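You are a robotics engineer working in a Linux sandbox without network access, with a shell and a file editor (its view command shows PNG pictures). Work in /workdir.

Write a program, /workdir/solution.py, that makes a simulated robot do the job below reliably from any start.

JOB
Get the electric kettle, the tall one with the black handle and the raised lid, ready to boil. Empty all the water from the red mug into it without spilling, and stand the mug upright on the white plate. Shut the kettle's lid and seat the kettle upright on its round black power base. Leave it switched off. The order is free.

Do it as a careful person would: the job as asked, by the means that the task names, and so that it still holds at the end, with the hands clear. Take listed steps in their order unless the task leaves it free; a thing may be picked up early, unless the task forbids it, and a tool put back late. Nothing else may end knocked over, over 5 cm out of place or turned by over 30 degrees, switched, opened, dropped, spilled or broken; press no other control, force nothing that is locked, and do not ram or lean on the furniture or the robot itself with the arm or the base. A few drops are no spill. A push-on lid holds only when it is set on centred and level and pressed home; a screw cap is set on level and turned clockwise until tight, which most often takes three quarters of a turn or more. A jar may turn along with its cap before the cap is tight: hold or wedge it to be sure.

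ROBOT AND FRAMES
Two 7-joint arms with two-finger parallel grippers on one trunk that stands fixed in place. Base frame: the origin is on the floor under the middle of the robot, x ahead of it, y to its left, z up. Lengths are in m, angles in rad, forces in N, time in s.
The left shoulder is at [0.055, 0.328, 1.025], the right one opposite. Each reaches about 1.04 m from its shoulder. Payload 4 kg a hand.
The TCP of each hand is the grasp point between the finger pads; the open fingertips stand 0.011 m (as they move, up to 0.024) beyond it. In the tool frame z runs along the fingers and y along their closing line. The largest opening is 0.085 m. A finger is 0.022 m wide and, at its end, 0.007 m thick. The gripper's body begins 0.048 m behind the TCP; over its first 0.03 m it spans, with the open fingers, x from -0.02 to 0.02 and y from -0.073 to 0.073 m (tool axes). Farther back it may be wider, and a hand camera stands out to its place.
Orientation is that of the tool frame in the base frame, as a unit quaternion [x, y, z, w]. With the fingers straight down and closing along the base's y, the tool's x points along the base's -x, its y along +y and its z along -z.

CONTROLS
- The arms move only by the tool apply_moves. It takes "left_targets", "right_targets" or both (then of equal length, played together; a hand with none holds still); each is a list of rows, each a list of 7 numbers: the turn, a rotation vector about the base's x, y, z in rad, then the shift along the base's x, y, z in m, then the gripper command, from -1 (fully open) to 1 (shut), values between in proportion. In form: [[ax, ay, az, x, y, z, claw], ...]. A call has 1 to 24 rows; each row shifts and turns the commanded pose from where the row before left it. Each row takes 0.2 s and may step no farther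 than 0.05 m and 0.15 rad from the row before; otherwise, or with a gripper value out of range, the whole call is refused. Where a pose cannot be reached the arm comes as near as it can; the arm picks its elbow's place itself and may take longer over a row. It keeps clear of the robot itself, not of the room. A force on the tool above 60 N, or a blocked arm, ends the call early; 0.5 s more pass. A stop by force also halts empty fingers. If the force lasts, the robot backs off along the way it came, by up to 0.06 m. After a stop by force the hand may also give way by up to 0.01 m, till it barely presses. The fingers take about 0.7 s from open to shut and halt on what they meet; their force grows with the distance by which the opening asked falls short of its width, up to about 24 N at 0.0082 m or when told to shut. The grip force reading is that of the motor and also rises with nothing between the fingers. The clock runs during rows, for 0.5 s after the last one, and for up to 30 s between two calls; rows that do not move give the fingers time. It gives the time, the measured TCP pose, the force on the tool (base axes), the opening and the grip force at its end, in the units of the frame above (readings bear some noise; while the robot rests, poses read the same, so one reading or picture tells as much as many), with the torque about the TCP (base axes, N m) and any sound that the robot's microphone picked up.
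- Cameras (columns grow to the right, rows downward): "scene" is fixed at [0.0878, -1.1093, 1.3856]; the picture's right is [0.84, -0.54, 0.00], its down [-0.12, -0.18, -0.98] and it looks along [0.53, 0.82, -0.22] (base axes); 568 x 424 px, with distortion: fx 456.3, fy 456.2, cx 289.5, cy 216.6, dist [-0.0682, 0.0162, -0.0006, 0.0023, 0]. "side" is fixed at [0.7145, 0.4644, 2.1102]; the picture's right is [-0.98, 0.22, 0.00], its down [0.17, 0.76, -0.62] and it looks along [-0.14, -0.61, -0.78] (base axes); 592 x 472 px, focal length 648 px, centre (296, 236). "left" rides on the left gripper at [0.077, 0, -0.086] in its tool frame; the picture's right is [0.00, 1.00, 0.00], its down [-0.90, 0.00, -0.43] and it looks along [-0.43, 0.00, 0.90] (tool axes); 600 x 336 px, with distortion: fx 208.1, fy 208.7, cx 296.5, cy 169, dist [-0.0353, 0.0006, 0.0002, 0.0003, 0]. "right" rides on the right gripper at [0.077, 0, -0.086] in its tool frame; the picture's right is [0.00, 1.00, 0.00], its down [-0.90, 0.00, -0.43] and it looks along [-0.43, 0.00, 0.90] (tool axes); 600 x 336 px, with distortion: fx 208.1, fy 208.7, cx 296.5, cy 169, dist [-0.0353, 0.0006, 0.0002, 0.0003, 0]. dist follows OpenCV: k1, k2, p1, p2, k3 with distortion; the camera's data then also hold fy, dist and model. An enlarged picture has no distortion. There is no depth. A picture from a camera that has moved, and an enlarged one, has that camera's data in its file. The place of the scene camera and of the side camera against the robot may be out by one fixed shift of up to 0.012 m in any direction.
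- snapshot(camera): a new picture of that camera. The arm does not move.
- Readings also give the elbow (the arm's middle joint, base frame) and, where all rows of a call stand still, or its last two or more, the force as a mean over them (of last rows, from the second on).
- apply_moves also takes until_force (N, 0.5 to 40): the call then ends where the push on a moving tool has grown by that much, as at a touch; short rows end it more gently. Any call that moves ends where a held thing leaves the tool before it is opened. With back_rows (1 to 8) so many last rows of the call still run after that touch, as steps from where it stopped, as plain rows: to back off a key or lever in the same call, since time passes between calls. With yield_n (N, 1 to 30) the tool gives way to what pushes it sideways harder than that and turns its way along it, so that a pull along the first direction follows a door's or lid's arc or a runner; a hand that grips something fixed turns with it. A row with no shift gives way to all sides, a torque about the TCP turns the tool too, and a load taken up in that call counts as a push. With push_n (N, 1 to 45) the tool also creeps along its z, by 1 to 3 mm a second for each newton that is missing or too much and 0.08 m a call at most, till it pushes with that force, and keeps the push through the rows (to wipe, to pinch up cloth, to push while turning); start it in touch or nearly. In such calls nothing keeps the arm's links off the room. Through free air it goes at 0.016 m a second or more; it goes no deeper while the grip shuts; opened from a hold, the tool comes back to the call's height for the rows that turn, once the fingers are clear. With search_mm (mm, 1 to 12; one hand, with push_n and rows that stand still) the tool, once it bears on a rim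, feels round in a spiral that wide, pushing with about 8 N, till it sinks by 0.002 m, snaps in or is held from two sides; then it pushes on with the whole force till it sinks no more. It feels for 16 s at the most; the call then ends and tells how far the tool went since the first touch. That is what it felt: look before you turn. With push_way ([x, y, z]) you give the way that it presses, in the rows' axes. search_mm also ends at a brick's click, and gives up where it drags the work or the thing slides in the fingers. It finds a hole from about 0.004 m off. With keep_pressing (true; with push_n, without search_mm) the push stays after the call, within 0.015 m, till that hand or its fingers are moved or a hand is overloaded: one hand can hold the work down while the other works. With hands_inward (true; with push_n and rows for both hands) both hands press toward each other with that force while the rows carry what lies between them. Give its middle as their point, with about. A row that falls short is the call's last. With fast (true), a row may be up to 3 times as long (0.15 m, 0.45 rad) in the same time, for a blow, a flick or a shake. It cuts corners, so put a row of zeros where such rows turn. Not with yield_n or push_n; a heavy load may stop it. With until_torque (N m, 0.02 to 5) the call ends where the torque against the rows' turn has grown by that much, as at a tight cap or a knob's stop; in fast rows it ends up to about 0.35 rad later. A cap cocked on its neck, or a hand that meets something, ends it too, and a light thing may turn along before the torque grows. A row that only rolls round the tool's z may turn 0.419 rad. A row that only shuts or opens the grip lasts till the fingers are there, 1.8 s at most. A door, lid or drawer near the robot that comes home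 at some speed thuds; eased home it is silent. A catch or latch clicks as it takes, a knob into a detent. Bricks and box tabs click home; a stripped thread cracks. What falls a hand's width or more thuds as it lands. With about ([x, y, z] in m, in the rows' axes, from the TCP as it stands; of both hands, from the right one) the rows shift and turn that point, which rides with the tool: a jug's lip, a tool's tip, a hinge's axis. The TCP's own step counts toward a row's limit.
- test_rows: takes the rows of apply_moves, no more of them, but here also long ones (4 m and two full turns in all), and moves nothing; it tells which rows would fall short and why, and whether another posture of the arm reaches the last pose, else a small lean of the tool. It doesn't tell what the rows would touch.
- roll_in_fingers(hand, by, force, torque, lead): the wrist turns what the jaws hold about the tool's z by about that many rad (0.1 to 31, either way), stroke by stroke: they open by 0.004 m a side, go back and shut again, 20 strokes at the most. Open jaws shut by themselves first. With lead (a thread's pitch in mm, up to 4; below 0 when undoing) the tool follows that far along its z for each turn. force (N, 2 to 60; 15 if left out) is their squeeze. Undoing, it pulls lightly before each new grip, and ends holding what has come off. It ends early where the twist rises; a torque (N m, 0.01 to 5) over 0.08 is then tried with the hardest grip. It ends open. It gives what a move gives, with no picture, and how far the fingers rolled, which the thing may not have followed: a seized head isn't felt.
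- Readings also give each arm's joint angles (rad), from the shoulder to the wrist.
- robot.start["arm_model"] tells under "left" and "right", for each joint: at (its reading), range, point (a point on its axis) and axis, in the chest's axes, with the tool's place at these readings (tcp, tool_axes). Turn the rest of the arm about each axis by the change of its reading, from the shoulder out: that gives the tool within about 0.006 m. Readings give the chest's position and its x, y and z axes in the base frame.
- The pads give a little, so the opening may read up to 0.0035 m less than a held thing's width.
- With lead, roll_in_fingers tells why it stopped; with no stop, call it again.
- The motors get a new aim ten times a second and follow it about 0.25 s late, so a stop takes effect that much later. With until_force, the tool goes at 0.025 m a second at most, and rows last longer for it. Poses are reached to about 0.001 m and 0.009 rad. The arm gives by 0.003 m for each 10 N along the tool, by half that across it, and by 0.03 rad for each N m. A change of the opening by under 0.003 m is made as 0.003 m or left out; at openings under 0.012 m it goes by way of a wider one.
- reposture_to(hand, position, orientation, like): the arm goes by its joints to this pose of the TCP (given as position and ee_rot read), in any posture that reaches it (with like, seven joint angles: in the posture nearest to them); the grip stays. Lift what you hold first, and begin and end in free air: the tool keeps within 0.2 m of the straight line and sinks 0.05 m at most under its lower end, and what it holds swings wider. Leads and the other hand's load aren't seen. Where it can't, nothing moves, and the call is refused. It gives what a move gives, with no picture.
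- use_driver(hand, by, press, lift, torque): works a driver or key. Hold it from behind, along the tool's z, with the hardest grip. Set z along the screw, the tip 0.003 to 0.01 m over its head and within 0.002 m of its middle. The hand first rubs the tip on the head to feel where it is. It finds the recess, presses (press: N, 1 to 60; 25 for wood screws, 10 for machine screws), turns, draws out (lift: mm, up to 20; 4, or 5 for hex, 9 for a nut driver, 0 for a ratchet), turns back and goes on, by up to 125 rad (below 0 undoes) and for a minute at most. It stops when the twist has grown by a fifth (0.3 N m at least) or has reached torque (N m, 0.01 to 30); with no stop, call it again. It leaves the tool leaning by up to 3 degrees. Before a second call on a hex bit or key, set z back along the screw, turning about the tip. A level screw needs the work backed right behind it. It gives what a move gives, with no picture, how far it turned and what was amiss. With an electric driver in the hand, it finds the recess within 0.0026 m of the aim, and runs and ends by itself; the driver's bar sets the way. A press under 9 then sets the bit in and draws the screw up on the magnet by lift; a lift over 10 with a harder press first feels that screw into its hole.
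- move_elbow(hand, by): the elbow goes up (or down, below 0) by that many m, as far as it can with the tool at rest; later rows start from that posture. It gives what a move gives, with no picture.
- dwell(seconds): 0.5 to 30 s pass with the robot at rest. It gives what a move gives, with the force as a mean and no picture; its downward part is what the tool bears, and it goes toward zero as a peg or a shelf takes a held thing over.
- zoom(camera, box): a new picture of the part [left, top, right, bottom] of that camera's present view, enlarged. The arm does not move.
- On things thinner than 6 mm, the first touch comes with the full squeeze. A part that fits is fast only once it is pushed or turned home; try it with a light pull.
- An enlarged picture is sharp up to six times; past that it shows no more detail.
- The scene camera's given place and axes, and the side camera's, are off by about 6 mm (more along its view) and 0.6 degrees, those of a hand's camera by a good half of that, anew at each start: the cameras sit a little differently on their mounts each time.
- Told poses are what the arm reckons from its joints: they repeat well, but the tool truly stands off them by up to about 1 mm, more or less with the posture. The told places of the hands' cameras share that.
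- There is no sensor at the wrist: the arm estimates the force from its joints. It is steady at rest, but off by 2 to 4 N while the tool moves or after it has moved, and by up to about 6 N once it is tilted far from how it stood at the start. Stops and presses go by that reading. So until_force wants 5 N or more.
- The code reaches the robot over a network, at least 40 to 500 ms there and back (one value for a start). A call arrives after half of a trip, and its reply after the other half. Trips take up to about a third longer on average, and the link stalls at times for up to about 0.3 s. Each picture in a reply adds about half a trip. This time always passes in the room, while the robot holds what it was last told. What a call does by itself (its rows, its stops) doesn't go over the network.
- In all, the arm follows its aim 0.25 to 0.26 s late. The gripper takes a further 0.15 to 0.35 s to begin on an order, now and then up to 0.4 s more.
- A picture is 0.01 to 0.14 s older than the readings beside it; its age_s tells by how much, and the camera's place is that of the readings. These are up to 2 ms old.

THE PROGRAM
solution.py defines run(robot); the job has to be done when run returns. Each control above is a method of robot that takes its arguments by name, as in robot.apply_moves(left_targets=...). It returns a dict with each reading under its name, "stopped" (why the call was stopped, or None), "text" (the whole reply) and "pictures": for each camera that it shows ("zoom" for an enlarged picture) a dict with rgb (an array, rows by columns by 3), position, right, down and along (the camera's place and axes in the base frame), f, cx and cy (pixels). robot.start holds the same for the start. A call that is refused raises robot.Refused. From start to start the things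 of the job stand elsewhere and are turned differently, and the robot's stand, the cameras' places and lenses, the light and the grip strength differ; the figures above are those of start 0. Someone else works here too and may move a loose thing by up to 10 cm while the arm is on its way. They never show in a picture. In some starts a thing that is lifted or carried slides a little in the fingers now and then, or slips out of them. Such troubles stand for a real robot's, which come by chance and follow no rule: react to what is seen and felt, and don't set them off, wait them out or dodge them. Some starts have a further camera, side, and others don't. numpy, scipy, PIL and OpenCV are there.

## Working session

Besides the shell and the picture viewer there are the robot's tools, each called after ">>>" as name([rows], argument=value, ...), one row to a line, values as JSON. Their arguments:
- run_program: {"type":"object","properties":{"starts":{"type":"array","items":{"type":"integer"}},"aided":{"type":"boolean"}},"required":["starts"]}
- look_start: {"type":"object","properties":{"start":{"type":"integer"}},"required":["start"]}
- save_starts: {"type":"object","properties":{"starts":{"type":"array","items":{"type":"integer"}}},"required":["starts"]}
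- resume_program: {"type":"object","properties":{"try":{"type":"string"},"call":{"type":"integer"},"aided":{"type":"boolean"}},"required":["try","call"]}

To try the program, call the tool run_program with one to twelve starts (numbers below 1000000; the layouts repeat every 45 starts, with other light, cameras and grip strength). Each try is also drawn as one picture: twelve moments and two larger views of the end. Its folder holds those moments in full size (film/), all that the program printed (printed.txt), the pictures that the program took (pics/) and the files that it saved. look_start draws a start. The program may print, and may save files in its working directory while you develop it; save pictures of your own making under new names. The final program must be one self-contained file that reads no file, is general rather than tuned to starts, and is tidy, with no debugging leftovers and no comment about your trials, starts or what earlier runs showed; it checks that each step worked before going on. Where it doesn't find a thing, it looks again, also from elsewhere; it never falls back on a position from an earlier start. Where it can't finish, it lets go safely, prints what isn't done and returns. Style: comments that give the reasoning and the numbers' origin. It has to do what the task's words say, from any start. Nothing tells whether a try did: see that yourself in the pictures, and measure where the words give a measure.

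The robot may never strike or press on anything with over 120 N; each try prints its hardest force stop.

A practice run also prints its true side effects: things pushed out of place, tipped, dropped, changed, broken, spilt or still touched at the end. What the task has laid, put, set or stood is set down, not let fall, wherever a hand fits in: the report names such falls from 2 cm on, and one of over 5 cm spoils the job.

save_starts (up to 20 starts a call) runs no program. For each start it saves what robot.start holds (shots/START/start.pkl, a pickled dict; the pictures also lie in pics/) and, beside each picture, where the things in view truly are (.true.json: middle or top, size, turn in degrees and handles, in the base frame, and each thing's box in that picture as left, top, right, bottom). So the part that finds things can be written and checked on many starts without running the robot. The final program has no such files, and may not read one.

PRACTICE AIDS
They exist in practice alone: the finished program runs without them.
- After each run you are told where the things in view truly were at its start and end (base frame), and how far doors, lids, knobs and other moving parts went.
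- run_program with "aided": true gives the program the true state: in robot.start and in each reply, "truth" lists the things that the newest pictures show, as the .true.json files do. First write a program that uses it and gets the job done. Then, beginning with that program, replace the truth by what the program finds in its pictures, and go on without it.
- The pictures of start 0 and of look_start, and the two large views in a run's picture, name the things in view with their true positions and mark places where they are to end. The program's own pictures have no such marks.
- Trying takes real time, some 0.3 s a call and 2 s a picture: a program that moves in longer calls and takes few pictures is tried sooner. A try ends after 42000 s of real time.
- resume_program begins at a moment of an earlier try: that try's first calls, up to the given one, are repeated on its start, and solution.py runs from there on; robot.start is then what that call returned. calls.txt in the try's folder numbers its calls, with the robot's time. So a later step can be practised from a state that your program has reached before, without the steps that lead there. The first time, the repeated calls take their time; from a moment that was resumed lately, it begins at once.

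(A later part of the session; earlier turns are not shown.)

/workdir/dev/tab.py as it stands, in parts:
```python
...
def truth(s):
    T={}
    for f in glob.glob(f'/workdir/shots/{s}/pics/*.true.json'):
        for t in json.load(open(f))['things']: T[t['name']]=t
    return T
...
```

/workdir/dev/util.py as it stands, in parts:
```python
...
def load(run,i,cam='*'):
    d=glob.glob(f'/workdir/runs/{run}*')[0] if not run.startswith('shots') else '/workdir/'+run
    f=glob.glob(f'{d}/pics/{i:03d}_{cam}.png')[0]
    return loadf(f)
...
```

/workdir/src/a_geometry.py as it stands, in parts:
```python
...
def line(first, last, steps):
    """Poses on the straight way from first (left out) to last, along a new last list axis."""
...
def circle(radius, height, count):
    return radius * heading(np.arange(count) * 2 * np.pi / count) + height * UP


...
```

```bash
cd /workdir && cat src/c_arm.py; cat dev/lib0.py dev/tab.py dev/util.py dev/mont.py dev/pm.py
```

```text
# ---------------------------------------------------------------- the arms

OPEN = 0.085
WRIST = 0.31  # from the TCP back to the wrist's centre


def fingertip(gap):
    """How far the fingertips stand beyond the TCP; they swing forward as they close."""
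    return np.interp(gap, [0, 0.025, 0.047, 0.07, OPEN], [0.0245, 0.024, 0.021, 0.016, 0.011])


def hand_hull(gap):
    """Spheres (x, y, z, radius) in the tool frame that cover the hand, measured on side views."""
    tip, half = fingertip(gap), gap / 2
    x, y, z = choices([-0.005, 0.005], [-1, 1], [0.006, 0.018, 0.030])
    parts = [spheres(np.column_stack([x, y * (half + 0.0065), tip - z]), 0.0065)]
    x, y = choices([-0.006, 0.006], [-1, 1])
    knuckle, root = np.array([half + 0.015, tip - 0.051]), np.array([0.046 + 0.12 * gap, -0.072])
    for across, back in (knuckle, (knuckle + root) / 2, root):
        parts.append(spheres(np.column_stack([x, y * across, np.full(4, back)]), 0.013))
    x, y = choices([-0.012, 0, 0.012], [-0.014, 0, 0.014])
    return np.vstack(parts + [
        spheres(np.column_stack([x, y, np.full(9, -0.058)]), 0.010),  # palm
        spheres([[0, 0, -0.085]], 0.030),
        spheres([[0, 0, z] for z in (-0.115, -0.15, -0.19, -0.23, -0.27)], 0.042),
        spheres([[0, 0, -WRIST]], 0.055),
        spheres([[0.079, 0, -0.095], [-0.043, 0, -0.088], [-0.043, 0, -0.108]], 0.021),  # camera, its weight
        spheres([[0.053, y, -0.152] for y in (-0.03, 0, 0.03)], 0.021)])  # the wrist's own camera housing


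class Chain:
    """One arm's kinematics, for many postures at once."""

    def __init__(self, start, side):
        model = start["arm_model"][side]
        chest = pose(start["chest position"])
        chest[:3, :3] = np.transpose(start["chest axes"])
        tool = pose(model["tcp"], Rotation.from_matrix(np.transpose(model["tool_axes"])).as_rotvec())
        self.tool = chest @ tool
        self.rest = np.array(model["at"])
        self.low, self.high = np.transpose(model["range"])
        self.points = apply(chest, np.array(model["point"]))
        self.axes = unit(np.array(model["axis"]) @ chest[:3, :3].T)
        self.cross = np.cross(np.eye(3), self.axes[:, None])
        self.shoulder = self.points[1]

    def forward(self, angles):
        """The tool's poses, and the joints' places and axes, for n x 7 angles."""
        count, change = len(angles), angles - self.rest
        turn, shift = np.tile(np.eye(3), (count, 1, 1)), np.zeros((count, 3))
        points, axes = np.empty((count, 7, 3)), np.empty((count, 7, 3))
        for i, cross in enumerate(self.cross):
            points[:, i], axes[:, i] = turn @ self.points[i] + shift, turn @ self.axes[i]
            angle = change[:, i, None, None]
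            turn = turn @ (np.eye(3) + np.sin(angle) * cross + (1 - np.cos(angle)) * (cross @ cross))
            shift = points[:, i] - turn @ self.points[i]
        moved = np.tile(np.eye(4), (count, 1, 1))
        moved[:, :3, :3], moved[:, :3, 3] = turn, shift
        return moved @ self.tool, points, axes

    def solve(self, angles, goal, rounds):
        """Damped least squares. The spare freedom keeps the elbow up and the joints off their ends."""
        middle, half = (self.high + self.low) / 2, (self.high - self.low) / 2
        for left in range(rounds, -1, -1):
            tool, points, axes = self.forward(angles)
            twist = np.cross(tool[:, :3, :3], goal[..., :3, :3], axis=-2).sum(-1) / 2
            error = np.hstack([origin(goal) - origin(tool), WRIST * twist])
            if not left:
                flipped = np.einsum("...ij,...ij", tool[:, :3, :3], goal[..., :3, :3]) < 1
                return angles, norm(error) + flipped
            jacobian = np.concatenate([np.cross(axes, origin(tool)[:, None] - points), WRIST * axes], 2)
            rise = np.cross(axes, points[:, 3:4] - points)[..., 2] * (np.arange(7) < 3)
            wish = (0.5 * rise - 0.4 * ((angles - middle) / half) ** 7) * (left > 2)
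            error -= np.einsum("nij,ni->nj", jacobian, wish)
            weights = np.linalg.solve(np.swapaxes(jacobian, 1, 2) @ jacobian + 1e-4 * np.eye(6), error[..., None])
            step = (jacobian @ weights)[..., 0] + wish
            step *= np.minimum(1, 0.4 / (np.abs(step).max(1, keepdims=True) + 1e-9))
            angles = np.clip(angles + step, self.low, self.high)

    def seeds(self, goals):
        """Four first guesses for each goal: elbow up, the wrist bent either way to either side."""
        wrists = [(1.2, 1, -1.2), (-1.2, 1, 1.2), (1.2, -1, -1.2), (-1.2, -1, 1.2)]
        angles = np.tile([[0, 0.2, 0, 1.5, *wrist] for wrist in wrists], (len(goals), 1, 1))
        toward = bearing(origin(backed(goals, WRIST)) - self.shoulder)
        angles[..., 0] = (toward * np.sign(self.axes[0, 2]))[:, None]
        return angles.reshape(-1, 7)

    def follow(self, angles, paths):
        """Postures along n paths, and each path's least distance to a joint's end (-1: not followed)."""
        postures, slack = [], np.full(len(paths), np.inf)
        for i in range(paths.shape[1]):
            before = angles
            angles, error = self.solve(angles, paths[:, i], 5 if i else 25)
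            # Near a singular posture the joints race; such a path is as bad as one out of reach.
            lost = (error > 0.004) | ((np.abs(angles - before).max(1) > 0.9) & (i > 0))
            # The elbow's last 0.35 rad before it is straight add under 0.012 m of reach.
            ends = np.minimum(np.minimum(angles - self.low, self.high - angles).min(1), angles[:, 3] - 0.35)
            slack = np.where(lost, -1, np.minimum(slack, ends))
            postures.append(angles)
        return np.stack(postures, 1), slack

    def links(self, angles):
        """Centres of spheres of 0.055 m along the upper arm's outer half and the forearm."""
        joints = self.forward(angles.reshape(-1, 7))[1]
        part = np.linspace(0, 1, 5)[:, None]
        pieces = [joints[:, None, a] + part * (joints[:, None, b] - joints[:, None, a]) for a, b in ((2, 3), (3, 5))]
        return np.concatenate(pieces, 1).reshape(angles.shape[:-1] + (10, 3))


class Arm:
    """One arm: its last readings and its elementary moves."""

    def __init__(self, robot, side):
        self.robot, self.side = robot, side
        self.chain = Chain(robot.start, side)
        self.claw = -1.0
        self.load = None  # the thing held, and its pose in the tool frame
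        self.hold = None
        self.read(robot.start)

    def read(self, reply):
        def reading(name):
            return np.array(reply[f"{self.side}_{name}"], float)

        self.pose = pose(reading("position"), Rotation.from_quat(reading("ee_rot")).as_rotvec())
        self.angles, self.force = reading("joint angles"), reading("ft_force")
        self.gap = float(reading("finger_gap"))
        self.text = reply["text"]
        if self.load:
            self.load.pose = self.pose @ self.hold
        return reply

    def hull(self):
        hand = hand_hull(self.gap)
        return np.vstack([np.column_stack([apply(self.pose, hand[:, :3]), hand[:, 3]]),
                          spheres(self.chain.links(self.angles), 0.055)])

    def distance(self, points):
        nearest = np.inf
        for sphere in self.hull():
            if sphere[3] > 0.02:
                nearest = np.minimum(nearest, norm(points - sphere[:3]) - sphere[3])
        # The fingers, taken as one ball.
        return np.minimum(nearest, norm(points - origin(backed(self.pose, 0.035))) - 0.07)

    def rows(self, path, step, turn):
        """Rows of even speed from the present pose through the poses of a path."""
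        keys = np.concatenate([self.pose[None], np.reshape(path, (-1, 4, 4))])
        turns = turn_between(keys[:-1], keys[1:])
        spans = np.maximum(norm(np.diff(origin(keys), axis=0)) / step, norm(turns) / turn) + 1e-6
        run = np.r_[0, np.cumsum(spans)]
        # The speed rises and falls over two rows, so that water and loads stay calm.
        speed = np.ones(int(np.ceil(run[-1])) + 2)
        speed[[0, -1]] = 0.35
        at = np.cumsum(speed) * run[-1] / speed.sum()
        leg = np.clip(np.searchsorted(run, at) - 1, 0, len(spans) - 1)
        part = ((at - run[leg]) / spans[leg])[:, None]
        poses = pose(turn=turns[leg] * part) @ keys[leg]
        poses[:, :3, 3] = origin(keys[leg]) + part * (origin(keys[leg + 1]) - origin(keys[leg]))
        return self.steps(poses)

    def steps(self, poses):
        poses = np.concatenate([self.pose[None], poses])
        moves = np.hstack([turn_between(poses[:-1], poses[1:]), np.diff(origin(poses), axis=0)])
        return [[*map(float, move), self.claw] for move in moves]

    def play(self, rows, **options):
        """Runs rows; returns why the arm stopped early, or None."""
        for part in np.array_split(np.arange(len(rows)), -(-len(rows) // 24)):
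            targets = {f"{self.side}_targets": [rows[i] for i in part]}
            reply = self.read(self.robot.apply_moves(**targets, **options))
            if reply["stopped"]:
                return reply["stopped"]
        return None

    def move(self, path, step=0.03, turn=0.1, **options):
        return self.play(self.rows(path, step, turn), **options)

    def at(self, goal):
        return norm(origin(goal) - origin(self.pose)) < 0.008 and norm(turn_between(self.pose, goal)) < 0.06

    def set_gap(self, gap):
        self.claw = float(np.clip(1 - 2 * gap / OPEN, -1, 1))
        self.play([[0.0] * 6 + [self.claw]])

    def rest(self, seconds):
        self.read(self.robot.dwell(seconds=seconds))

    def can_follow(self, path):
        """The robot's own verdict on a path from here, since it picks its elbow itself."""
        picked = path[np.unique(np.linspace(0, len(path) - 1, 24).round().astype(int))]
        reply = self.robot.test_rows(**{f"{self.side}_targets": self.steps(picked)})
        return "would fall short" not in reply["text"]

    def reposture(self, angles, goal=None):
        goal = self.chain.forward(angles[None])[0][0] if goal is None else goal
        try:
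            self.read(self.robot.reposture_to(
                hand=self.side, position=origin(goal).tolist(), like=angles.tolist(),
                orientation=Rotation.from_matrix(goal[:3, :3]).as_quat().tolist()))
        except self.robot.Refused:
            return False
        return self.at(goal)

import numpy as np, cv2, pickle, time
from scipy.spatial.transform import Rotation as Rot
UP=np.array([0,0,1.0])
def unit(v): v=np.asarray(v,float); return v/np.linalg.norm(v,axis=-1,keepdims=True)
def heading(a): return np.array([np.cos(a),np.sin(a),0.0])
def turn(v): return Rot.from_rotvec(v).as_matrix()
def rotvec(R): return Rot.from_matrix(R).as_rotvec()
def aim(az,pitch,roll=0.0):
    z=heading(az)*np.cos(pitch)-UP*np.sin(pitch); x=heading(az)*np.sin(pitch)+UP*np.cos(pitch)
    return np.column_stack([x,np.cross(z,x),z])@turn([0,0,roll])
def skew(w): return np.array([[0,-w[2],w[1]],[w[2],0,-w[0]],[-w[1],w[0],0]])
class Chain:
    def __init__(s,start,side):
        m=start['arm_model'][side]; C=np.array(start['chest axes']).T; o=np.array(start['chest position'])
        s.q0=np.array(m['at']); s.lo,s.hi=np.array(m['range']).T
        s.pts=np.array(m['point'])@C.T+o; s.ax=unit(np.array(m['axis'])@C.T)
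        s.tcp=C@m['tcp']+o; s.R0=Rot.from_matrix(C@np.array(m['tool_axes']).T).as_matrix()
        s.K=[skew(w) for w in s.ax]; s.K2=[k@k for k in s.K]
    def fk(s,q):
        q=np.atleast_2d(q); n=len(q); R=np.tile(np.eye(3),(n,1,1)); t=np.zeros((n,3)); P=np.empty((n,7,3)); A=np.empty((n,7,3))
        d=q-s.q0; sn,cs=np.sin(d),1-np.cos(d)
        for i in range(7):
            P[:,i]=R@s.pts[i]+t; A[:,i]=R@s.ax[i]
            R=R@(np.eye(3)+sn[:,i,None,None]*s.K[i]+cs[:,i,None,None]*s.K2[i]); t=P[:,i]-R@s.pts[i]
        return R@s.tcp+t,R@s.R0,P,A
    def ik(s,q,p,R,iters=40,centre=0.1):
        q=np.array(np.atleast_2d(q),float); mid=(s.lo+s.hi)/2; half=(s.hi-s.lo)/2
        for it in range(iters+1):
            tp,tR,P,A=s.fk(q)
            e=np.concatenate([p-tp,0.3*rotvec(R@tR.transpose(0,2,1))],1)
            if it==iters: break
            J=np.concatenate([np.cross(A,tp[:,None]-P),0.3*A],2).transpose(0,2,1)
            Ji=J.transpose(0,2,1)@np.linalg.inv(J@J.transpose(0,2,1)+2e-4*np.eye(6))
            u=(q-mid)/half; g=-centre*u**5*(it<iters-3)*4
            dq=(Ji@(e-(J@g[...,None])[...,0])[...,None])[...,0]+g
            dq*=np.minimum(1,0.4/(np.abs(dq).max(1,keepdims=True)+1e-9))
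            q=np.clip(q+dq,s.lo,s.hi)
        return q,np.linalg.norm(e,axis=1)
    def margin(s,q): return np.minimum(q-s.lo,s.hi-q).min(-1)
    def postures(s,p,R,n=60):
        rng=np.random.default_rng(0); q=rng.uniform(s.lo,s.hi,(n,7))*0.7
        q,e=s.ik(q,p,R,60); P=s.fk(q)[2]
        ok=(e<0.002)&(P[:,3,2]>1.15)
        return q[ok]
class Arm:
    def __init__(s,robot,side):
        s.robot=robot; s.side=side; s.chain=Chain(robot.start,side); s.claw=-1.0; s.read(robot.start)
    def read(s,r):
        g=lambda k: np.array(r[s.side+'_'+k],float)
        s.p=g('position'); s.R=Rot.from_quat(g('ee_rot')).as_matrix(); s.q=g('joint angles'); s.F=g('ft_force'); s.T=g('wrist_torque'); s.gap=float(g('finger_gap')); s.gf=float(g('grasp_force')); s.last=r
        if 'truth' in r: s.truth={t['name']:t for t in r['truth']}
        for l in r['text'].split('\n'):
            if not any(l.startswith(k) for k in ('time','left_','right_','chest','truth','right joints','left joints')): print('   >',l[:300])
        return r
    def rows(s,path,step=0.03,ang=0.12):
        p,R=s.p,s.R; out=[]
        for p1,R1 in path:
            w=rotvec(R1@R.T); d=p1-p; n=max(1,int(np.ceil(max(np.linalg.norm(d)/step,np.linalg.norm(w)/ang))))
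            out+=[[*(w/n),*(d/n),s.claw]]*n; p,R=p1,R1
        return [[float(x) for x in r] for r in out]
    def play(s,rows,**kw):
        for i in range(0,len(rows),24):
            r=s.read(s.robot.apply_moves(**{s.side+'_targets':rows[i:i+24]},**kw))
            if r['stopped']: break
        return r
    def move(s,p,R=None,step=0.03,ang=0.12,**kw):
        return s.play(s.rows([(np.array(p,float),s.R if R is None else R)],step,ang),**kw)
    def grip(s,c,n=1):
        s.claw=c; return s.play([[0,0,0,0,0,0,c]]*n)
    def jump(s,p,R,like=None):
        if like is None:
            Q=s.chain.postures(np.array(p,float),R)
            if not len(Q): print('no posture',p); return None
            cost=-np.minimum(s.chain.margin(Q),0.6)+0.05*np.abs(Q-s.q).max(1)+0.1*np.abs(Q[:,2])
            like=Q[np.argmin(cost)]
        try: return s.read(s.robot.reposture_to(hand=s.side,position=[float(x) for x in p],orientation=[float(x) for x in Rot.from_matrix(R).as_quat()],like=[float(x) for x in like]))
        except s.robot.Refused as e: print('refused',e,like.round(2)); return None
    def show(s,tag):
        print(tag,s.side,'t',s.last['time'],'p',s.p.round(4),'z',s.R[:,2].round(3),'q',s.q.round(2),'F',s.F,'T',s.T,'gap',s.gap,s.gf,'stop',s.last['stopped'])
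def proj(p,X):
    d=np.asarray(X,float)-p['position']; z=d@p['along']; x=d@p['right']/z; y=d@p['down']/z
    if 'dist' in p:
        k1,k2,p1,p2,k3=p['dist']; r2=x*x+y*y; g=1+k1*r2+k2*r2*r2+k3*r2**3
        x,y=x*g+2*p1*x*y+p2*(r2+2*x*x),y*g+p1*(r2+2*y*y)+2*p2*x*y
    return np.stack([p['cx']+p['f']*x,p['cy']+p.get('fy',p['f'])*y],-1)
def zoom_on(robot,cam,pic,X,r):
    c=proj(pic,X); k=pic['f']/((np.array(X)-pic['position'])@pic['along']); h,w=pic['rgb'].shape[:2]
    b=[max(0,c[0]-r*k),max(0,c[1]-r*k),min(w,c[0]+r*k),min(h,c[1]+r*k)]
    try: return robot.zoom(camera=cam,box=[int(x) for x in b])['pictures']['zoom']
    except robot.Refused as e: print('zoom refused',e)
def kettle_of(T):
    k=T['electric kettle']; l=T['kettle lid']; ax=np.array(l['axis'])
    return np.array(k['centre']),np.radians(k['yaw'])
import json,glob,pickle,numpy as np
def truth(s):
    T={}
    for f in glob.glob(f'/workdir/shots/{s}/pics/*.true.json'):
        for t in json.load(open(f))['things']: T[t['name']]=t
    return T
if __name__=='__main__':
  for s in range(60):
    T=truth(s); d=pickle.load(open(f'shots/{s}/start.pkl','rb'))
    m,k,p,b,l=[T.get(n) for n in ['mug','electric kettle','side plate','kettle base','kettle lid']]
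    print(s,'M',m['centre'],m['yaw'],m['size'],'K',k['centre'],k['yaw'],k['size'],'P',p['centre'][:2],p['size'][0],'B',b['centre'][:2],b['yaw'],l['now'],'side' in d['pictures'])
  for s in range(60):
    d=pickle.load(open(f'shots/{s}/start.pkl','rb'));T=truth(s)
    print(s,d['right_position'],d['chest position'],d['pictures']['scene']['position'],d['pictures']['scene']['along'],d['pictures']['scene']['f'],d['pictures']['scene']['rgb'].shape,d['pictures']['right']['f'],d['pictures']['right']['rgb'].shape,T['screw dish']['centre'] if 'screw dish' in T else None, T['screw dish']['yaw'] if 'screw dish' in T else None)
import sys,glob,json,cv2,numpy as np
sys.path.insert(0,'/workdir/dev')
from lib0 import *
def load(run,i,cam='*'):
    d=glob.glob(f'/workdir/runs/{run}*')[0] if not run.startswith('shots') else '/workdir/'+run
    f=glob.glob(f'{d}/pics/{i:03d}_{cam}.png')[0]
    return loadf(f)
def loadf(f):
    p=json.load(open(f[:-4]+'.json'))
    for k in ('position','right','down','along','dist'):
        if k in p: p[k]=np.array(p[k],float)
    p['rgb']=cv2.imread(f)[:,:,::-1].copy(); return p
def rectify(p,o,ex,ey,xr,yr,res,grid=0.02,gain=1.0):
    xs=np.arange(xr[0],xr[1],res); ys=np.arange(yr[1],yr[0],-res)
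    X=o+xs[None,:,None]*ex+ys[:,None,None]*ey
    uv=proj(p,X).astype(np.float32)
    im=cv2.remap(p['rgb'][:,:,::-1].copy(),uv[...,0],uv[...,1],cv2.INTER_CUBIC)
    im=(255*(im/255.)**gain).astype(np.uint8)
    if grid:
        ov=im.copy()
        for x in np.arange(np.ceil(xr[0]/grid)*grid,xr[1],grid):
            u=int(round((x-xr[0])/res)); cv2.line(ov,(u,0),(u,im.shape[0]),(0,255,0),1); cv2.putText(im,f'{x*1000:.0f}',(u+2,12),0,0.4,(0,255,255),1)
        for y in np.arange(np.ceil(yr[0]/grid)*grid,yr[1],grid):
            v=int(round((yr[1]-y)/res)); cv2.line(ov,(0,v),(im.shape[1],v),(0,255,0),1); cv2.putText(im,f'{y*1000:.0f}',(2,v-2),0,0.4,(0,255,255),1)
        im=cv2.addWeighted(im,0.7,ov,0.3,0)
    return im
import sys,cv2,numpy as np
def mont(files,out,cols,scale=1.0,labels=None):
    ims=[]
    for i,f in enumerate(files):
        im=cv2.imread(f) if isinstance(f,str) else f.copy()
        if scale!=1: im=cv2.resize(im,None,fx=scale,fy=scale,interpolation=cv2.INTER_AREA if scale<1 else cv2.INTER_CUBIC)
        if labels: cv2.putText(im,str(labels[i]),(5,20),0,0.7,(0,255,255),2)
        ims.append(im)
    h=max(i.shape[0] for i in ims);w=max(i.shape[1] for i in ims)
    rows=(len(ims)+cols-1)//cols
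    M=np.zeros((rows*h,cols*w,3),np.uint8)
    for i,im in enumerate(ims):
        M[i//cols*h:i//cols*h+im.shape[0],i%cols*w:i%cols*w+im.shape[1]]=im
    cv2.imwrite(out,M)
if __name__=='__main__':
    cam=sys.argv[1]; ss=eval(sys.argv[2])
    mont([f'/workdir/shots/{s}/pics/000_{cam}.png' for s in ss],sys.argv[3],int(sys.argv[4]),float(sys.argv[5]),list(ss))
import sys,glob; sys.path.insert(0,'/workdir/dev')
from mont import mont
run=sys.argv[1]; ids=eval(sys.argv[2]); cols=int(sys.argv[3]); sc=float(sys.argv[4]) if len(sys.argv)>4 else 1
d=glob.glob(f'/workdir/runs/{run}*')[0]
fs=[glob.glob(f'{d}/pics/{i:03d}_*.png')[0] for i in ids if glob.glob(f'{d}/pics/{i:03d}_*.png')]
mont(fs,'/workdir/v/a.png',cols,sc,[f.split('/')[-1][:3] for f in fs])
```

```bash
cd /workdir && ls runs/* | head -120; cat dev/e4.py dev/e5.py dev/e3.py; cat start0/pics/000_right.json; python3 - <<'E'
import sys; sys.path.insert(0,'dev')
from tab import truth
import json
for k,v in truth(0).items(): print(k, json.dumps(v))
E
```

```text
runs/004_start3:
calls.txt
film
film.png
pics
printed.txt
solution.py

runs/005_start27:
calls.txt
film
film.png
pics
printed.txt
solution.py

runs/006_start27:
calls.txt
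film
film.png
pics
printed.txt
solution.py

runs/007_start27:
calls.txt
film
film.png
pics
printed.txt
solution.py

runs/009_start15:
calls.txt
film
film.png
pics
printed.txt
solution.py

runs/009_start36:
calls.txt
film
film.png
pics
printed.txt
solution.py

runs/009_start38:
calls.txt
film
film.png
pics
printed.txt
solution.py

runs/009_start7:
calls.txt
film
film.png
pics
printed.txt
solution.py

runs/010_start38:
pics

runs/011_start27:
calls.txt
film
film.png
pics
printed.txt
solution.py

runs/012_start0:
film
film.png
pics
printed.txt
solution.py

runs/013_start0:
calls.txt
film
film.png
pics
printed.txt
solution.py
def run(robot):
    r=Arm(robot,'right'); T=r.truth; D=np.radians
    B=np.array(T['kettle base']['centre']); print(T['kettle base'])
    r.jump([0.45,-0.33,1.35],aim(0,D(50)))
    for az,pitch,d in [(0,50,0.25),(10,20,0.17)]:
        R=aim(D(az),D(pitch)); p=B-heading(D(az))*d*np.cos(D(pitch+5))+UP*(d*np.sin(D(pitch+5))+0.06)
        r.move(p,R); pic=robot.snapshot(camera='right')['pictures']['right']; zoom_on(robot,'right',pic,B,0.1)
def run(robot):
    r=Arm(robot,'right'); l=Arm(robot,'left'); T=r.truth; D=np.radians
    def shot(a,X,rad):
        pic=robot.snapshot(camera=a.side)['pictures'][a.side]; zoom_on(robot,a.side,pic,X,rad)
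    r.jump([0.66,-0.25,1.35],aim(0,0)); l.jump([0.5,0.3,1.38],aim(0,D(40)),like=[0,0,0,1.3,0,1.2,0]); l.move([0.53,0.15,1.36],aim(D(-75),D(0))); l.show('l')
    shot(l,r.p-[0.11,0,0],0.14)
    r.move(r.p,aim(0,0,D(-90))); shot(l,r.p-[0.11,0,0],0.14)
    r.grip(-0.1); shot(l,r.p-[0.05,0,0],0.09)
    r.grip(1); shot(l,r.p-[0.05,0,0],0.09)
def run(robot):
    r=Arm(robot,'right'); D=np.radians
    def st(tag):
        T=r.truth; k=T.get('electric kettle',{}); l=T.get('kettle lid',{})
        print(tag,'p',r.p.round(4),'F',r.F,'T',r.T,'gap',r.gap,r.gf,'|',k.get('centre'),k.get('yaw'),k.get('tilt'),r.last['stopped'])
    def side():
        zoom_on(robot,'side',side_pic,K+[0,0,0.18],0.2)
    side_pic=robot.snapshot(camera='side')['pictures']['side']
    r.move(r.p+[0,0,0.05])
    for name,pitch,roll,rr,zz,deep,claw in [('side top',0,90,0.080,0.207,0.003,-0.3),('side corner',0,45,0.103,0.193,0.003,-0.2),('side top 30',30,90,0.080,0.207,0.003,-0.3),('side vert',0,0,0.113,0.16,0.003,-0.1),('side vert 40',40,0,0.113,0.14,0.003,-0.1)]:
        K,yaw=kettle_of(r.truth); h=heading(yaw); K=K-0.027*h; K[2]=0.92
        R=aim(yaw-np.pi/2,D(pitch),0)
        R=R@turn([0,0,D(-roll)])
        if R[:,0]@h<-0.1: R=aim(yaw-np.pi/2,D(pitch),D(roll))
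        g=K+rr*h+[0,0,zz]+deep*R[:,2]
        r.grip(claw)
        pre=g-0.08*R[:,2]
        if name=='side top': r.jump(pre+[0,0,0.1],R)
        r.move(pre,R); r.move(g,R,step=0.015); r.read(robot.dwell(seconds=0.5)); st(f'--- {name}')
        r.grip(1); st('gripped'); side()
        r.move(g+[0,0,0.07],R,step=0.008); r.read(robot.dwell(seconds=3)); st('dwell'); side()
        th=D(r.truth['electric kettle']['tilt'])
        low=zz*np.cos(th)+(rr+0.062)*np.sin(th); fw=(rr+0.062)*np.cos(th)-zz*np.sin(th)
        r.move(g+[0,0,low-zz],R,step=0.008); E=r.p-fw*h; E[2]=0.92; st('touch')
        p0=r.p.copy(); ax=np.cross(UP,h)
        r.play(r.rows([(E+turn(ax*a)@(p0-E),R) for a in np.linspace(0,th,8)[1:]])); st('down')
        r.grip(claw); r.move(r.p-0.08*R[:,2],R); st('off')
{"position": [0.2962, -0.3355, 1.2159], "right": [-0.0016, 1.0, 0.0001], "down": [0.9036, 0.0014, 0.4284], "along": [0.4284, 0.0007, -0.9036], "f": 208.1, "cx": 296.5, "cy": 169.0, "fy": 208.7, "dist": [-0.0353, 0.0006, 0.0002, 0.0003, 0], "model": "radial", "age_s": 0.052}mug {"name": "mug", "centre": [0.496, -0.259, 0.967], "size": [0.116, 0.078, 0.095], "yaw": 126.0, "tilt": 0, "foot_top_z": [0.92, 1.015], "handles": [[0.465, -0.215, 0.975]], "box": [-16, 192, 0, 226]}
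electric kettle {"name": "electric kettle", "centre": [0.629, -0.089, 1.031], "size": [0.2, 0.133, 0.221], "yaw": -170.0, "tilt": 0, "foot_top_z": [0.92, 1.141], "handles": [[0.549, -0.103, 1.045]], "box": [-15, 236, 135, 351]}
side plate {"name": "side plate", "centre": [0.567, -0.514, 0.93], "size": [0.2, 0.197, 0.02], "yaw": 83.0, "tilt": 0, "foot_top_z": [0.92, 0.94]}
kettle lid {"name": "kettle lid", "centre": [0.61, -0.093, 1.195], "handles": [[0.589, -0.096, 1.214]], "moves": "turns", "axis": [0.17, -0.99, 0.0], "pivot": [0.602, -0.094, 1.139], "now": 81.9, "shut_open": [0.0, 82.0]}
kettle base {"name": "kettle base", "centre": [0.828, -0.568, 0.931], "size": [0.156, 0.156, 0.023], "yaw": -83.0, "tilt": 0, "foot_top_z": [0.92, 0.943], "box": [-11, 298, -2, 316]}
hob screw {"name": "hob screw", "centre": [0.704, 0.32, 0.932], "size": [0.01, 0.008, 0.016], "yaw": -90.0, "tilt": 0, "foot_top_z": [0.924, 0.94], "box": [287, 279, 291, 288]}
blanking cap {"name": "blanking cap", "centre": [0.62, 0.47, 0.944], "size": [0.025, 0.025, 0.016], "yaw": -90.0, "tilt": 0, "foot_top_z": [0.936, 0.952], "box": [359, 253, 374, 268]}
gas union {"name": "gas union", "centre": [0.62, 0.47, 0.935], "size": [0.034, 0.029, 0.03], "yaw": -90.0, "tilt": 0, "foot_top_z": [0.92, 0.95], "box": [356, 245, 369, 260]}
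kettle switch {"name": "kettle switch", "centre": [0.563, -0.101, 0.942], "handles": [[0.558, -0.102, 0.946]], "moves": "turns", "axis": [0.17, -0.99, 0.0], "pivot": [0.602, -0.094, 0.942], "now": -0.0, "shut_open": [0.0, 14.0], "box": [52, 228, 75, 248]}
insulating tape {"name": "insulating tape", "centre": [0.6, 0.12, 0.929], "size": [0.062, 0.062, 0.019], "yaw": -90.0, "tilt": 0, "foot_top_z": [0.92, 0.939], "box": [166, 231, 181, 251]}
tool drawer {"name": "tool drawer", "centre": [0.515, 0.319, 0.774], "handles": [[0.274, 0.32, 0.816]], "moves": "slides", "axis": [-1.0, 0.0, 0.0], "now": 0.0, "shut_open": [0.0, 0.42]}
cross-head screwdriver {"name": "cross-head screwdriver", "centre": [0.55, 0.68, 0.934], "size": [0.2, 0.028, 0.032], "yaw": 86.0, "tilt": 30, "foot_top_z": [0.913, 0.955], "handles": [[0.547, 0.631, 0.934]], "box": [428, 215, 531, 235]}
screw dish {"name": "screw dish", "centre": [0.72, 0.32, 0.933], "size": [0.11, 0.107, 0.026], "yaw": -90.0, "tilt": 0, "foot_top_z": [0.92, 0.946], "box": [263, 272, 315, 307]}
```

View /workdir/start0/pics/000_side.png

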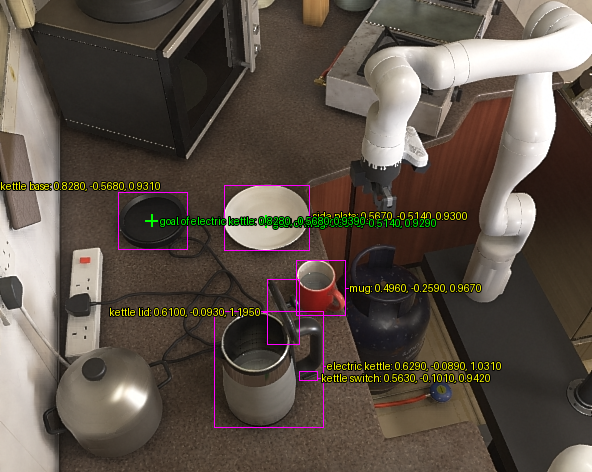

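View /workdir/start0/pics/000_scene.png

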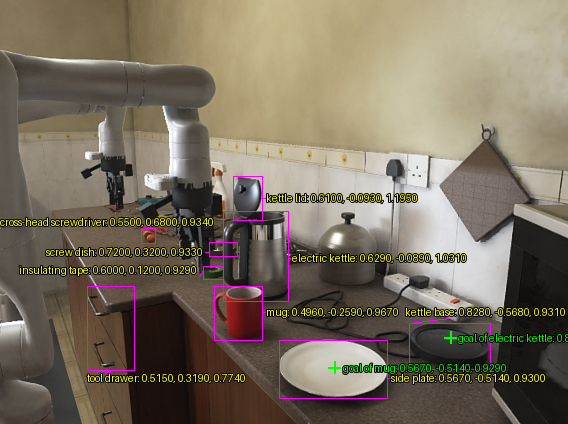

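```bash
cd /workdir && cat > dev/lay.py <<'E'
import sys; sys.path.insert(0,'/workdir/dev')
from tab import truth
import numpy as np
def hd(a): return np.array([np.cos(a),np.sin(a),0])
def layout(s):
    T=truth(s); o=None
    for n,off in (('insulating tape',(0,0)),('screw dish',(.12,.2)),('gas union',(.02,.35)),('cross-head screwdriver',(-.05,.56))):
        if n in T: o=np.array(T[n]['centre'][:2])-off; break
    m,k,p,b=[T[n] for n in ['mug','electric kettle','side plate','kettle base']]
    my,ky=np.radians(m['yaw']),np.radians(k['yaw'])
    M=np.array(m['centre'])-0.019*hd(my); K=np.array(k['centre'])-0.027*hd(ky); M[2]=K[2]=0.92
    return dict(o=o,M=M,my=my,K=K,ky=ky,P=np.array(p['centre']),B=np.array(b['centre']),bt=b['tilt'])
if __name__=='__main__':
  import cv2
  im=np.full((1000,1400,3),255,np.uint8)
  def uv(p): return (int(500-p[1]*900),int(550-p[0]*900))
  for s in range(45):
    L=layout(s); o=L['o']
    f=lambda v:'(%5.2f %5.2f)'%tuple(v[:2])
    print(s,'o',f(o),'M',f(L['M']),int(np.degrees(L['my'])),'K',f(L['K']),int(np.degrees(L['ky'])),'P',f(L['P']),'B',f(L['B']),L['bt'])
    for n,c,r in (('M',(0,0,255),.039),('K',(0,160,0),.066),('P',(255,0,0),.1),('B',(0,0,0),.078)):
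        cv2.circle(im,uv(L[n][:2]-o),int(r*900),c,1); cv2.putText(im,str(s),uv(L[n][:2]-o),0,0.4,c,1)
  cv2.line(im,uv((.44,.5)),uv((.44,-1)),(0,0,0),2); cv2.line(im,uv((-.15,.5)),uv((-.15,-1)),(0,0,0),2)
  cv2.circle(im,uv((.13,-.85)),6,(255,0,255),-1); cv2.circle(im,uv((.35,-.17)),90,(255,0,255),2)
  cv2.imwrite('/workdir/v/a.png',im[100:800,500:])
E
python3 dev/lay.py
```

```text
0 o ( 0.60  0.12) M ( 0.51 -0.27) 126 K ( 0.66 -0.08) -170 P ( 0.57 -0.51) B ( 0.83 -0.57) 0
1 o ( 0.55  0.17) M ( 0.48 -0.20) -165 K ( 0.56 -0.03) -167 P ( 0.51 -0.39) B ( 0.71 -0.41) 6
2 o ( 0.60  0.17) M ( 0.53 -0.17) -28 K ( 0.56  0.01) 153 P ( 0.56 -0.47) B ( 0.68 -0.61) 0
3 o ( 0.55  0.17) M ( 0.47 -0.21) -20 K ( 0.63 -0.00) 162 P ( 0.50 -0.47) B ( 0.76 -0.49) 0
4 o ( 0.60  0.12) M ( 0.57 -0.23) -84 K ( 0.55 -0.06) 23 P ( 0.57 -0.56) B ( 0.79 -0.35) 0
5 o ( 0.70  0.22) M ( 0.62 -0.14) -86 K ( 0.61  0.04) 80 P ( 0.64 -0.39) B ( 0.94 -0.39) 0
6 o ( 0.60  0.12) M ( 0.53 -0.27) -6 K ( 0.57 -0.05) 20 P ( 0.53 -0.46) B ( 0.77 -0.61) 0
7 o ( 0.55  0.07) M ( 0.47 -0.39) -141 K ( 0.59 -0.12) 73 P ( 0.52 -0.62) B ( 0.73 -0.36) 171
8 o ( 0.50 -0.08) M ( 0.47 -0.46) -138 K ( 0.49 -0.26) 5 P ( 0.44 -0.73) B ( 0.76 -0.83) 0
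9 o ( 0.60  0.17) M ( 0.50 -0.26) 3 K ( 0.59  0.01) -105 P ( 0.56 -0.51) B ( 0.80 -0.38) 0
10 o ( 0.60  0.17) M ( 0.50 -0.19) 25 K ( 0.60 -0.02) 14 P ( 0.55 -0.50) B ( 0.79 -0.52) 0
11 o ( 0.60  0.17) M ( 0.51 -0.19) -122 K ( 0.66 -0.02) 113 P ( 0.55 -0.47) B ( 0.84 -0.33) 0
12 o ( 0.60  0.17) M ( 0.52 -0.21) 14 K ( 0.60  0.02) 159 P ( 0.56 -0.48) B ( 0.81 -0.52) 0
13 o ( 0.55  0.12) M ( 0.53 -0.24) -95 K ( 0.55 -0.01) -94 P ( 0.51 -0.52) B ( 0.71 -0.39) 5
14 o ( 0.60  0.17) M ( 0.55 -0.24) 147 K ( 0.56 -0.01) 159 P ( 0.60 -0.44) B ( 0.93 -0.56) 0
15 o ( 0.55  0.17) M ( 0.44 -0.25) 90 K ( 0.62 -0.02) 123 P ( 0.48 -0.48) B ( 0.77 -0.33) 9
16 o ( 0.60  0.12) M ( 0.56 -0.28) 108 K ( 0.57 -0.07) 124 P ( 0.55 -0.46) B ( 0.80 -0.53) 0
17 o ( 0.60  0.17) M ( 0.52 -0.23) -62 K ( 0.64 -0.02) 140 P ( 0.56 -0.49) B ( 0.83 -0.56) 0
18 o ( 0.70  0.22) M ( 0.59 -0.27) 49 K ( 0.62 -0.02) 9 P ( 0.71 -0.49) B ( 0.84 -0.25) 5
19 o ( 0.60  0.12) M ( 0.53 -0.29) -5 K ( 0.58 -0.06) -45 P ( 0.55 -0.52) B ( 0.88 -0.63) 0
20 o ( 0.60  0.17) M ( 0.56 -0.30) 70 K ( 0.55  0.01) -7 P ( 0.58 -0.53) B ( 0.77 -0.38) 3
21 o ( 0.55  0.12) M ( 0.50 -0.31) 175 K ( 0.59 -0.01) -83 P ( 0.57 -0.55) B ( 0.91 -0.60) 0
22 o ( 0.70  0.22) M ( 0.67 -0.17) 78 K ( 0.64  0.02) 78 P ( 0.62 -0.34) B ( 0.89 -0.39) 0
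23 o ( 0.60  0.12) M ( 0.54 -0.38) 129 K ( 0.62 -0.01) -107 P ( 0.65 -0.60) B ( 0.81 -0.40) 177
24 o ( 0.55  0.12) M ( 0.47 -0.28) 103 K ( 0.59 -0.08) 29 P ( 0.51 -0.58) B ( 0.80 -0.62) 0
25 o ( 0.55  0.17) M ( 0.46 -0.03) 88 K ( 0.60  0.00) -88 P ( 0.52 -0.49) B ( 0.79 -0.51) 0
26 o ( 0.55  0.17) M ( 0.49 -0.23) 42 K ( 0.58  0.04) -87 P ( 0.50 -0.49) B ( 0.76 -0.55) 0
27 o ( 0.55  0.17) M ( 0.49 -0.22) 102 K ( 0.61  0.01) 172 P ( 0.52 -0.52) B ( 0.72 -0.47) 0
28 o ( 0.70  0.22) M ( 0.58 -0.17) 20 K ( 0.66  0.04) 74 P ( 0.65 -0.36) B ( 0.91 -0.50) 2
29 o ( 0.60  0.02) M ( 0.50 -0.36) 65 K ( 0.56 -0.11) -16 P ( 0.55 -0.64) B ( 0.80 -0.49) 0
30 o ( 0.70  0.22) M ( 0.68 -0.12) -99 K ( 0.65  0.06) -10 P ( 0.64 -0.41) B ( 0.89 -0.44) 1
31 o ( 0.70  0.22) M ( 0.60 -0.19) -14 K ( 0.65  0.08) -96 P ( 0.65 -0.40) B ( 0.90 -0.37) 2
32 o ( 0.60  0.12) M ( 0.53 -0.23) -90 K ( 0.56 -0.09) -174 P ( 0.57 -0.43) B ( 0.79 -0.50) 0
33 o ( 0.55  0.17) M ( 0.45 -0.20) 50 K ( 0.62  0.03) -173 P ( 0.50 -0.51) B ( 0.79 -0.55) 0
34 o ( 0.70  0.22) M ( 0.63 -0.19) -16 K ( 0.67  0.03) 138 P ( 0.64 -0.49) B ( 0.93 -0.38) 0
35 o ( 0.60  0.12) M ( 0.53 -0.26) 34 K ( 0.56 -0.08) 88 P ( 0.55 -0.46) B ( 0.83 -0.54) 0
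36 o ( 0.70  0.22) M ( 0.67 -0.20) 131 K ( 0.65  0.07) -119 P ( 0.68 -0.48) B ( 0.82 -0.45) 10
37 o ( 0.65 -0.03) M ( 0.71 -0.21) 94 K ( 0.57 -0.21) 96 P ( 0.61 -0.66) B ( 0.90 -0.47) 0
38 o ( 0.55  0.12) M ( 0.48 -0.28) -174 K ( 0.59 -0.01) -101 P ( 0.61 -0.58) B ( 0.72 -0.26) 169
39 o ( 0.55  0.17) M ( 0.46 -0.07) -90 K ( 0.58  0.01) -90 P ( 0.51 -0.33) B ( 0.76 -0.33) 10
40 o ( 0.70  0.22) M ( 0.62 -0.14) -82 K ( 0.62  0.04) -24 P ( 0.65 -0.39) B ( 0.88 -0.36) 0
41 o ( 0.70  0.22) M ( 0.60 -0.16) 19 K ( 0.66  0.02) -180 P ( 0.65 -0.37) B ( 0.94 -0.31) 0
42 o ( 0.55  0.07) M ( 0.51 -0.33) -162 K ( 0.54 -0.12) 39 P ( 0.52 -0.52) B ( 0.74 -0.58) 0
43 o ( 0.60  0.12) M ( 0.55 -0.23) 8 K ( 0.60 -0.03) 166 P ( 0.56 -0.50) B ( 0.84 -0.54) 0
44 o ( 0.60  0.12) M ( 0.53 -0.23) -90 K ( 0.63 -0.07) 47 P ( 0.55 -0.44) B ( 0.79 -0.52) 1
```

View /workdir/v/a.png

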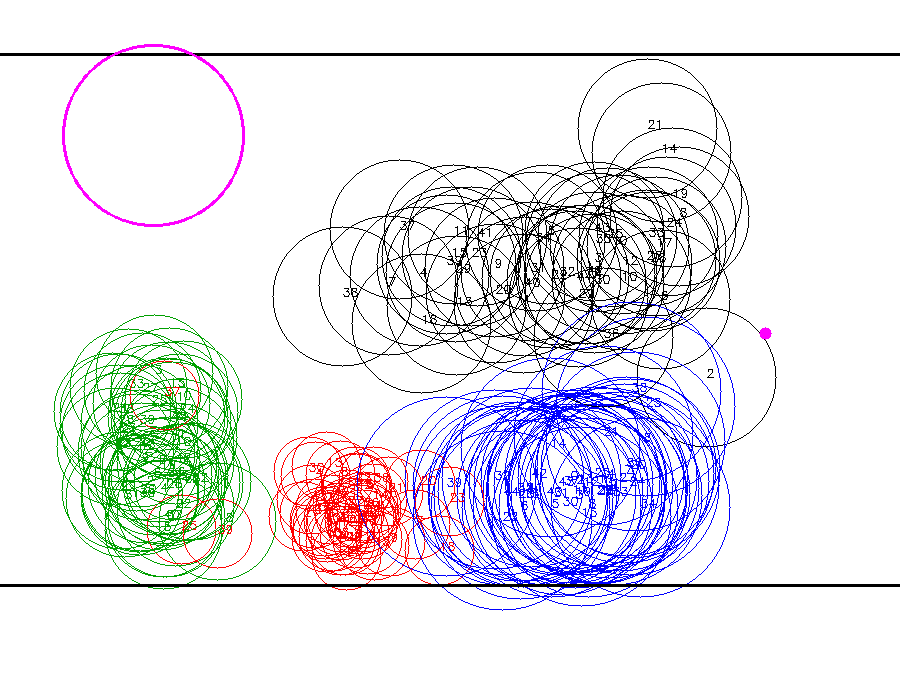

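```bash
cd /workdir && cat dev/e2.py && tail -30 runs/006_start27/printed.txt | cut -c1-260 && python3 - <<'E'
import pickle
d=pickle.load(open('shots/0/start.pkl','rb'))
print(d['arm_model']['right']); print(d['arm_model']['left']['axis'])
E
```

```text
def run(robot):
    r=Arm(robot,'right'); T=r.truth; D=np.radians
    K,yaw=kettle_of(T); h=heading(yaw); K=K-0.027*h; K[2]=0.92
    def st(tag):
        T=r.truth; k=T.get('electric kettle',{}); l=T.get('kettle lid',{})
        print(tag,'t',r.last['time'],'p',r.p.round(4),'F',r.F,'T',r.T,'gap',r.gap,r.gf,'|',k.get('centre'),k.get('yaw'),k.get('tilt'),'lid',l.get('now'),r.last['stopped'])
    def side():
        zoom_on(robot,'side',robot.start['pictures']['side'],K+[0,0,0.2],0.2)
    piv=K+0.0545*h+[0,0,0.219]
    az=yaw+np.pi
    R=aim(az,D(40))
    def tip(al,L=0.075,off=0.012):
        u=-h*np.cos(al)+UP*np.sin(al); n=h*np.sin(al)+UP*np.cos(al)
        return piv+L*u+off*n-0.022*R[:,2]
    r.jump(tip(D(82),off=0.08)+[0,0,0.03],R); r.grip(0.1); st('pre'); side()
    r.move(tip(D(82),off=0.03),R); st('near')
    for al in range(82,5,-8):
        r.move(tip(D(al),off=0.018),R,step=0.008); st(f'al {al}')
        if al in (66,34): side()
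    side()
    for i in range(8):
        r.move(r.p-[0,0,0.004],R); st('press')
        if r.F[2]>30 or 'click' in r.last['text']: break
    side()
    r.move(r.p+[0,0,0.05],R); st('off'); r.grip(-1)
    for pitch,rr,zz in [(45,0.100,0.192),(0,0.110,0.15),(60,0.08,0.2),(25,0.11,0.17)]:
        K,yaw=kettle_of(r.truth); h=heading(yaw); K=K-0.027*h; K[2]=0.92
        R=aim(yaw+np.pi,D(pitch)); g=K+rr*h+[0,0,zz]
        r.move(g-0.08*R[:,2],R); r.move(g,R); r.read(robot.dwell(seconds=0.5)); st(f'--- at {pitch}')
        r.grip(1); st('gripped'); side()
        r.move(g+[0,0,0.02],R,step=0.005); st('lift1')
        r.move(g+[0,0,0.06],R,step=0.01); st('lift2'); r.read(robot.dwell(seconds=3)); st('dwell'); side()
        r.move(g+[0,0,0.0],R,step=0.005); st('down')
        r.grip(-1); r.move(g-0.08*R[:,2],R); st('off')
   > right joints allow a turn about the tool's z of: [1.745, -4.363]
   > right joints allow a turn about the tool's z of: [1.92, -4.538]
--- at 60 t 84.0 p [0.4071 0.0255 1.12  ] F [ 0.9 -0.1  1. ] T [ 0.08  0.01 -0.05] gap 0.0853 0.1 | [0.46, 0.024, 1.031] 177.0 0 lid -0.0 None
   > right joints allow a turn about the tool's z of: [1.92, -4.538]
gripped t 85.9 p [0.407 0.026 1.12 ] F [ 1.7 -0.2  1. ] T [0.09 0.24 0.07] gap 0.0257 38.0 | [0.459, 0.023, 1.031] 177.0 0 lid -0.0 None
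   > right joints allow a turn about the tool's z of: [1.92, -4.538]
lift1 t 87.9 p [0.4071 0.0271 1.1398] F [  3.7  -0.2 -11.9] T [ 0.36  0.57 -0.29] gap 0.0257 38.3 | [0.445, 0.025, 1.044] 177.0 8 lid -0.0 None
   > right joints allow a turn about the tool's z of: [1.92, -4.363]
lift2 t 89.5 p [0.4082 0.0269 1.1755] F [  1.1   0.1 -13. ] T [ 0.13  0.24 -0.18] gap 0.026 37.1 | [0.423, 0.025, 1.052] 176.0 15 lid -0.0 None
dwell t 93.2 p [0.4082 0.0271 1.1759] F [  1.3  -0.1 -13.6] T [ 0.14  0.23 -0.18] gap 0.026 38.0 | [0.423, 0.025, 1.052] 176.0 16 lid -0.0 None
   > right joints allow a turn about the tool's z of: [1.92, -4.538]
down t 96.6 p [0.4035 0.0308 1.1395] F [-3.8  2.5 16.2] T [ 0.1   0.12 -0.15] gap 0.026 38.0 | [0.448, 0.029, 1.031] 177.0 0 lid -0.0 None
   > right joints allow a turn about the tool's z of: [1.92, -4.538]
   > right joints allow a turn about the tool's z of: [1.92, -4.363]
off t 101.0 p [0.3688 0.025  1.1734] F [ 1.5 -0.4  0.1] T [ 0.24  0.2  -0.04] gap 0.0853 0.1 | [0.448, 0.029, 1.031] 177.0 0 lid -0.0 None
   > right joints allow a turn about the tool's z of: [0.873, -5.236]
   > right joints allow a turn about the tool's z of: [0.873, -5.236]
--- at 25 t 105.8 p [0.3653 0.0325 1.0899] F [2.2 0.2 1.6] T [ 0.15  0.13 -0.15] gap 0.0853 0.1 | [0.448, 0.029, 1.031] 177.0 0 lid -0.0 None
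   > right joints allow a turn about the tool's z of: [0.873, -5.236]
gripped t 107.5 p [0.3652 0.0328 1.0898] F [ 2.5 -0.6  1.7] T [0.31 0.34 0.11] gap 0.0257 37.5 | [0.448, 0.029, 1.031] 177.0 0 lid -0.0 None
   > right joints allow a turn about the tool's z of: [0.873, -5.236]
lift1 t 109.4 p [0.3663 0.0329 1.1076] F [ 5.1 -0.6 -8.6] T [ 0.23  0.7  -0.22] gap 0.0257 38.1 | [0.443, 0.029, 1.04] 177.0 6 lid -0.0 None
   > right joints allow a turn about the tool's z of: [1.047, -5.061]
lift2 t 111.1 p [0.3648 0.0343 1.1523] F [ 4.  -0.1 -9.9] T [ 0.19  0.52 -0.31] gap 0.0257 37.8 | [0.414, 0.032, 1.062] 177.0 27 lid -0.0 None
dwell t 114.8 p [0.3641 0.0336 1.152 ] F [ 3.5  0.9 -7.8] T [ 0.28  0.53 -0.23] gap 0.0257 37.8 | [0.413, 0.031, 1.061] 177.0 26 lid -0.0 None
   > right joints allow a turn about the tool's z of: [0.873, -5.236]
down t 118.4 p [0.3624 0.0352 1.0961] F [-2.9 -0.2  5.2] T [ 0.   -0.04 -0.26] gap 0.0251 27.2 | [0.411, 0.031, 1.041] 176.0 7 lid -0.0 None
   > right joints allow a turn about the tool's z of: [0.873, -5.236]
   > right joints allow a turn about the tool's z of: [0.873, -5.236]
off t 122.6 p [0.2953 0.0356 1.1159] F [ 3.5 -0.7  2.1] T [ 0.33  0.32 -0.21] gap 0.0853 0.1 | [0.406, 0.031, 1.031] 176.0 0 lid -0.0 None
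{'at': [1.40883, -0.12863, 1.29486, 1.62228, 0.12374, 1.55561, 3.02326], 'range': [[-3.05433, 3.05433], [-2.19911, 2.19911], [-3.05433, 3.05433], [0.03491, 2.53073], [-3.05433, 3.05433], [-2.04204, 2.04204], [-3.05433, 3.05433]], 'point': [[0.06, -0.33, -0.1284], [0.0653, -0.3309, 0.0], [0.0672, -0.3585, 0.2086], [0.0622, -0.3789, 0.4181], [0.2684, -0.348, 0.4155], [0.3735, -0.3354, 0.4138], [0.3733, -0.3352, 0.2463]], 'axis': [[0.0, 0.0, 1.0], [-0.9869, 0.1612, 0.0], [0.0207, 0.1266, -0.9917], [-0.115, 0.9857, 0.1234], [-0.9929, -0.1178, 0.0162], [-0.1179, 0.993, 0.0001], [0.0011, 0.0001, 1.0]], 'slides': [False, False, False, False, False, False, False], 'tcp': [0.3732, -0.3352, 0.1043], 'tool_axes': [[-1.0, 0.0002, 0.0011], [0.0002, 1.0, -0.0001], [-0.0011, -0.0001, -1.0]]}
[[0.0, 0.0, -1.0], [-0.9539, -0.3001, 0.0], [0.0898, -0.2854, 0.9542], [-0.4387, 0.8488, 0.2952], [0.8944, 0.4443, 0.0517], [-0.4449, 0.8956, -0.0003], [0.0008, 0.0001, -1.0]]
```

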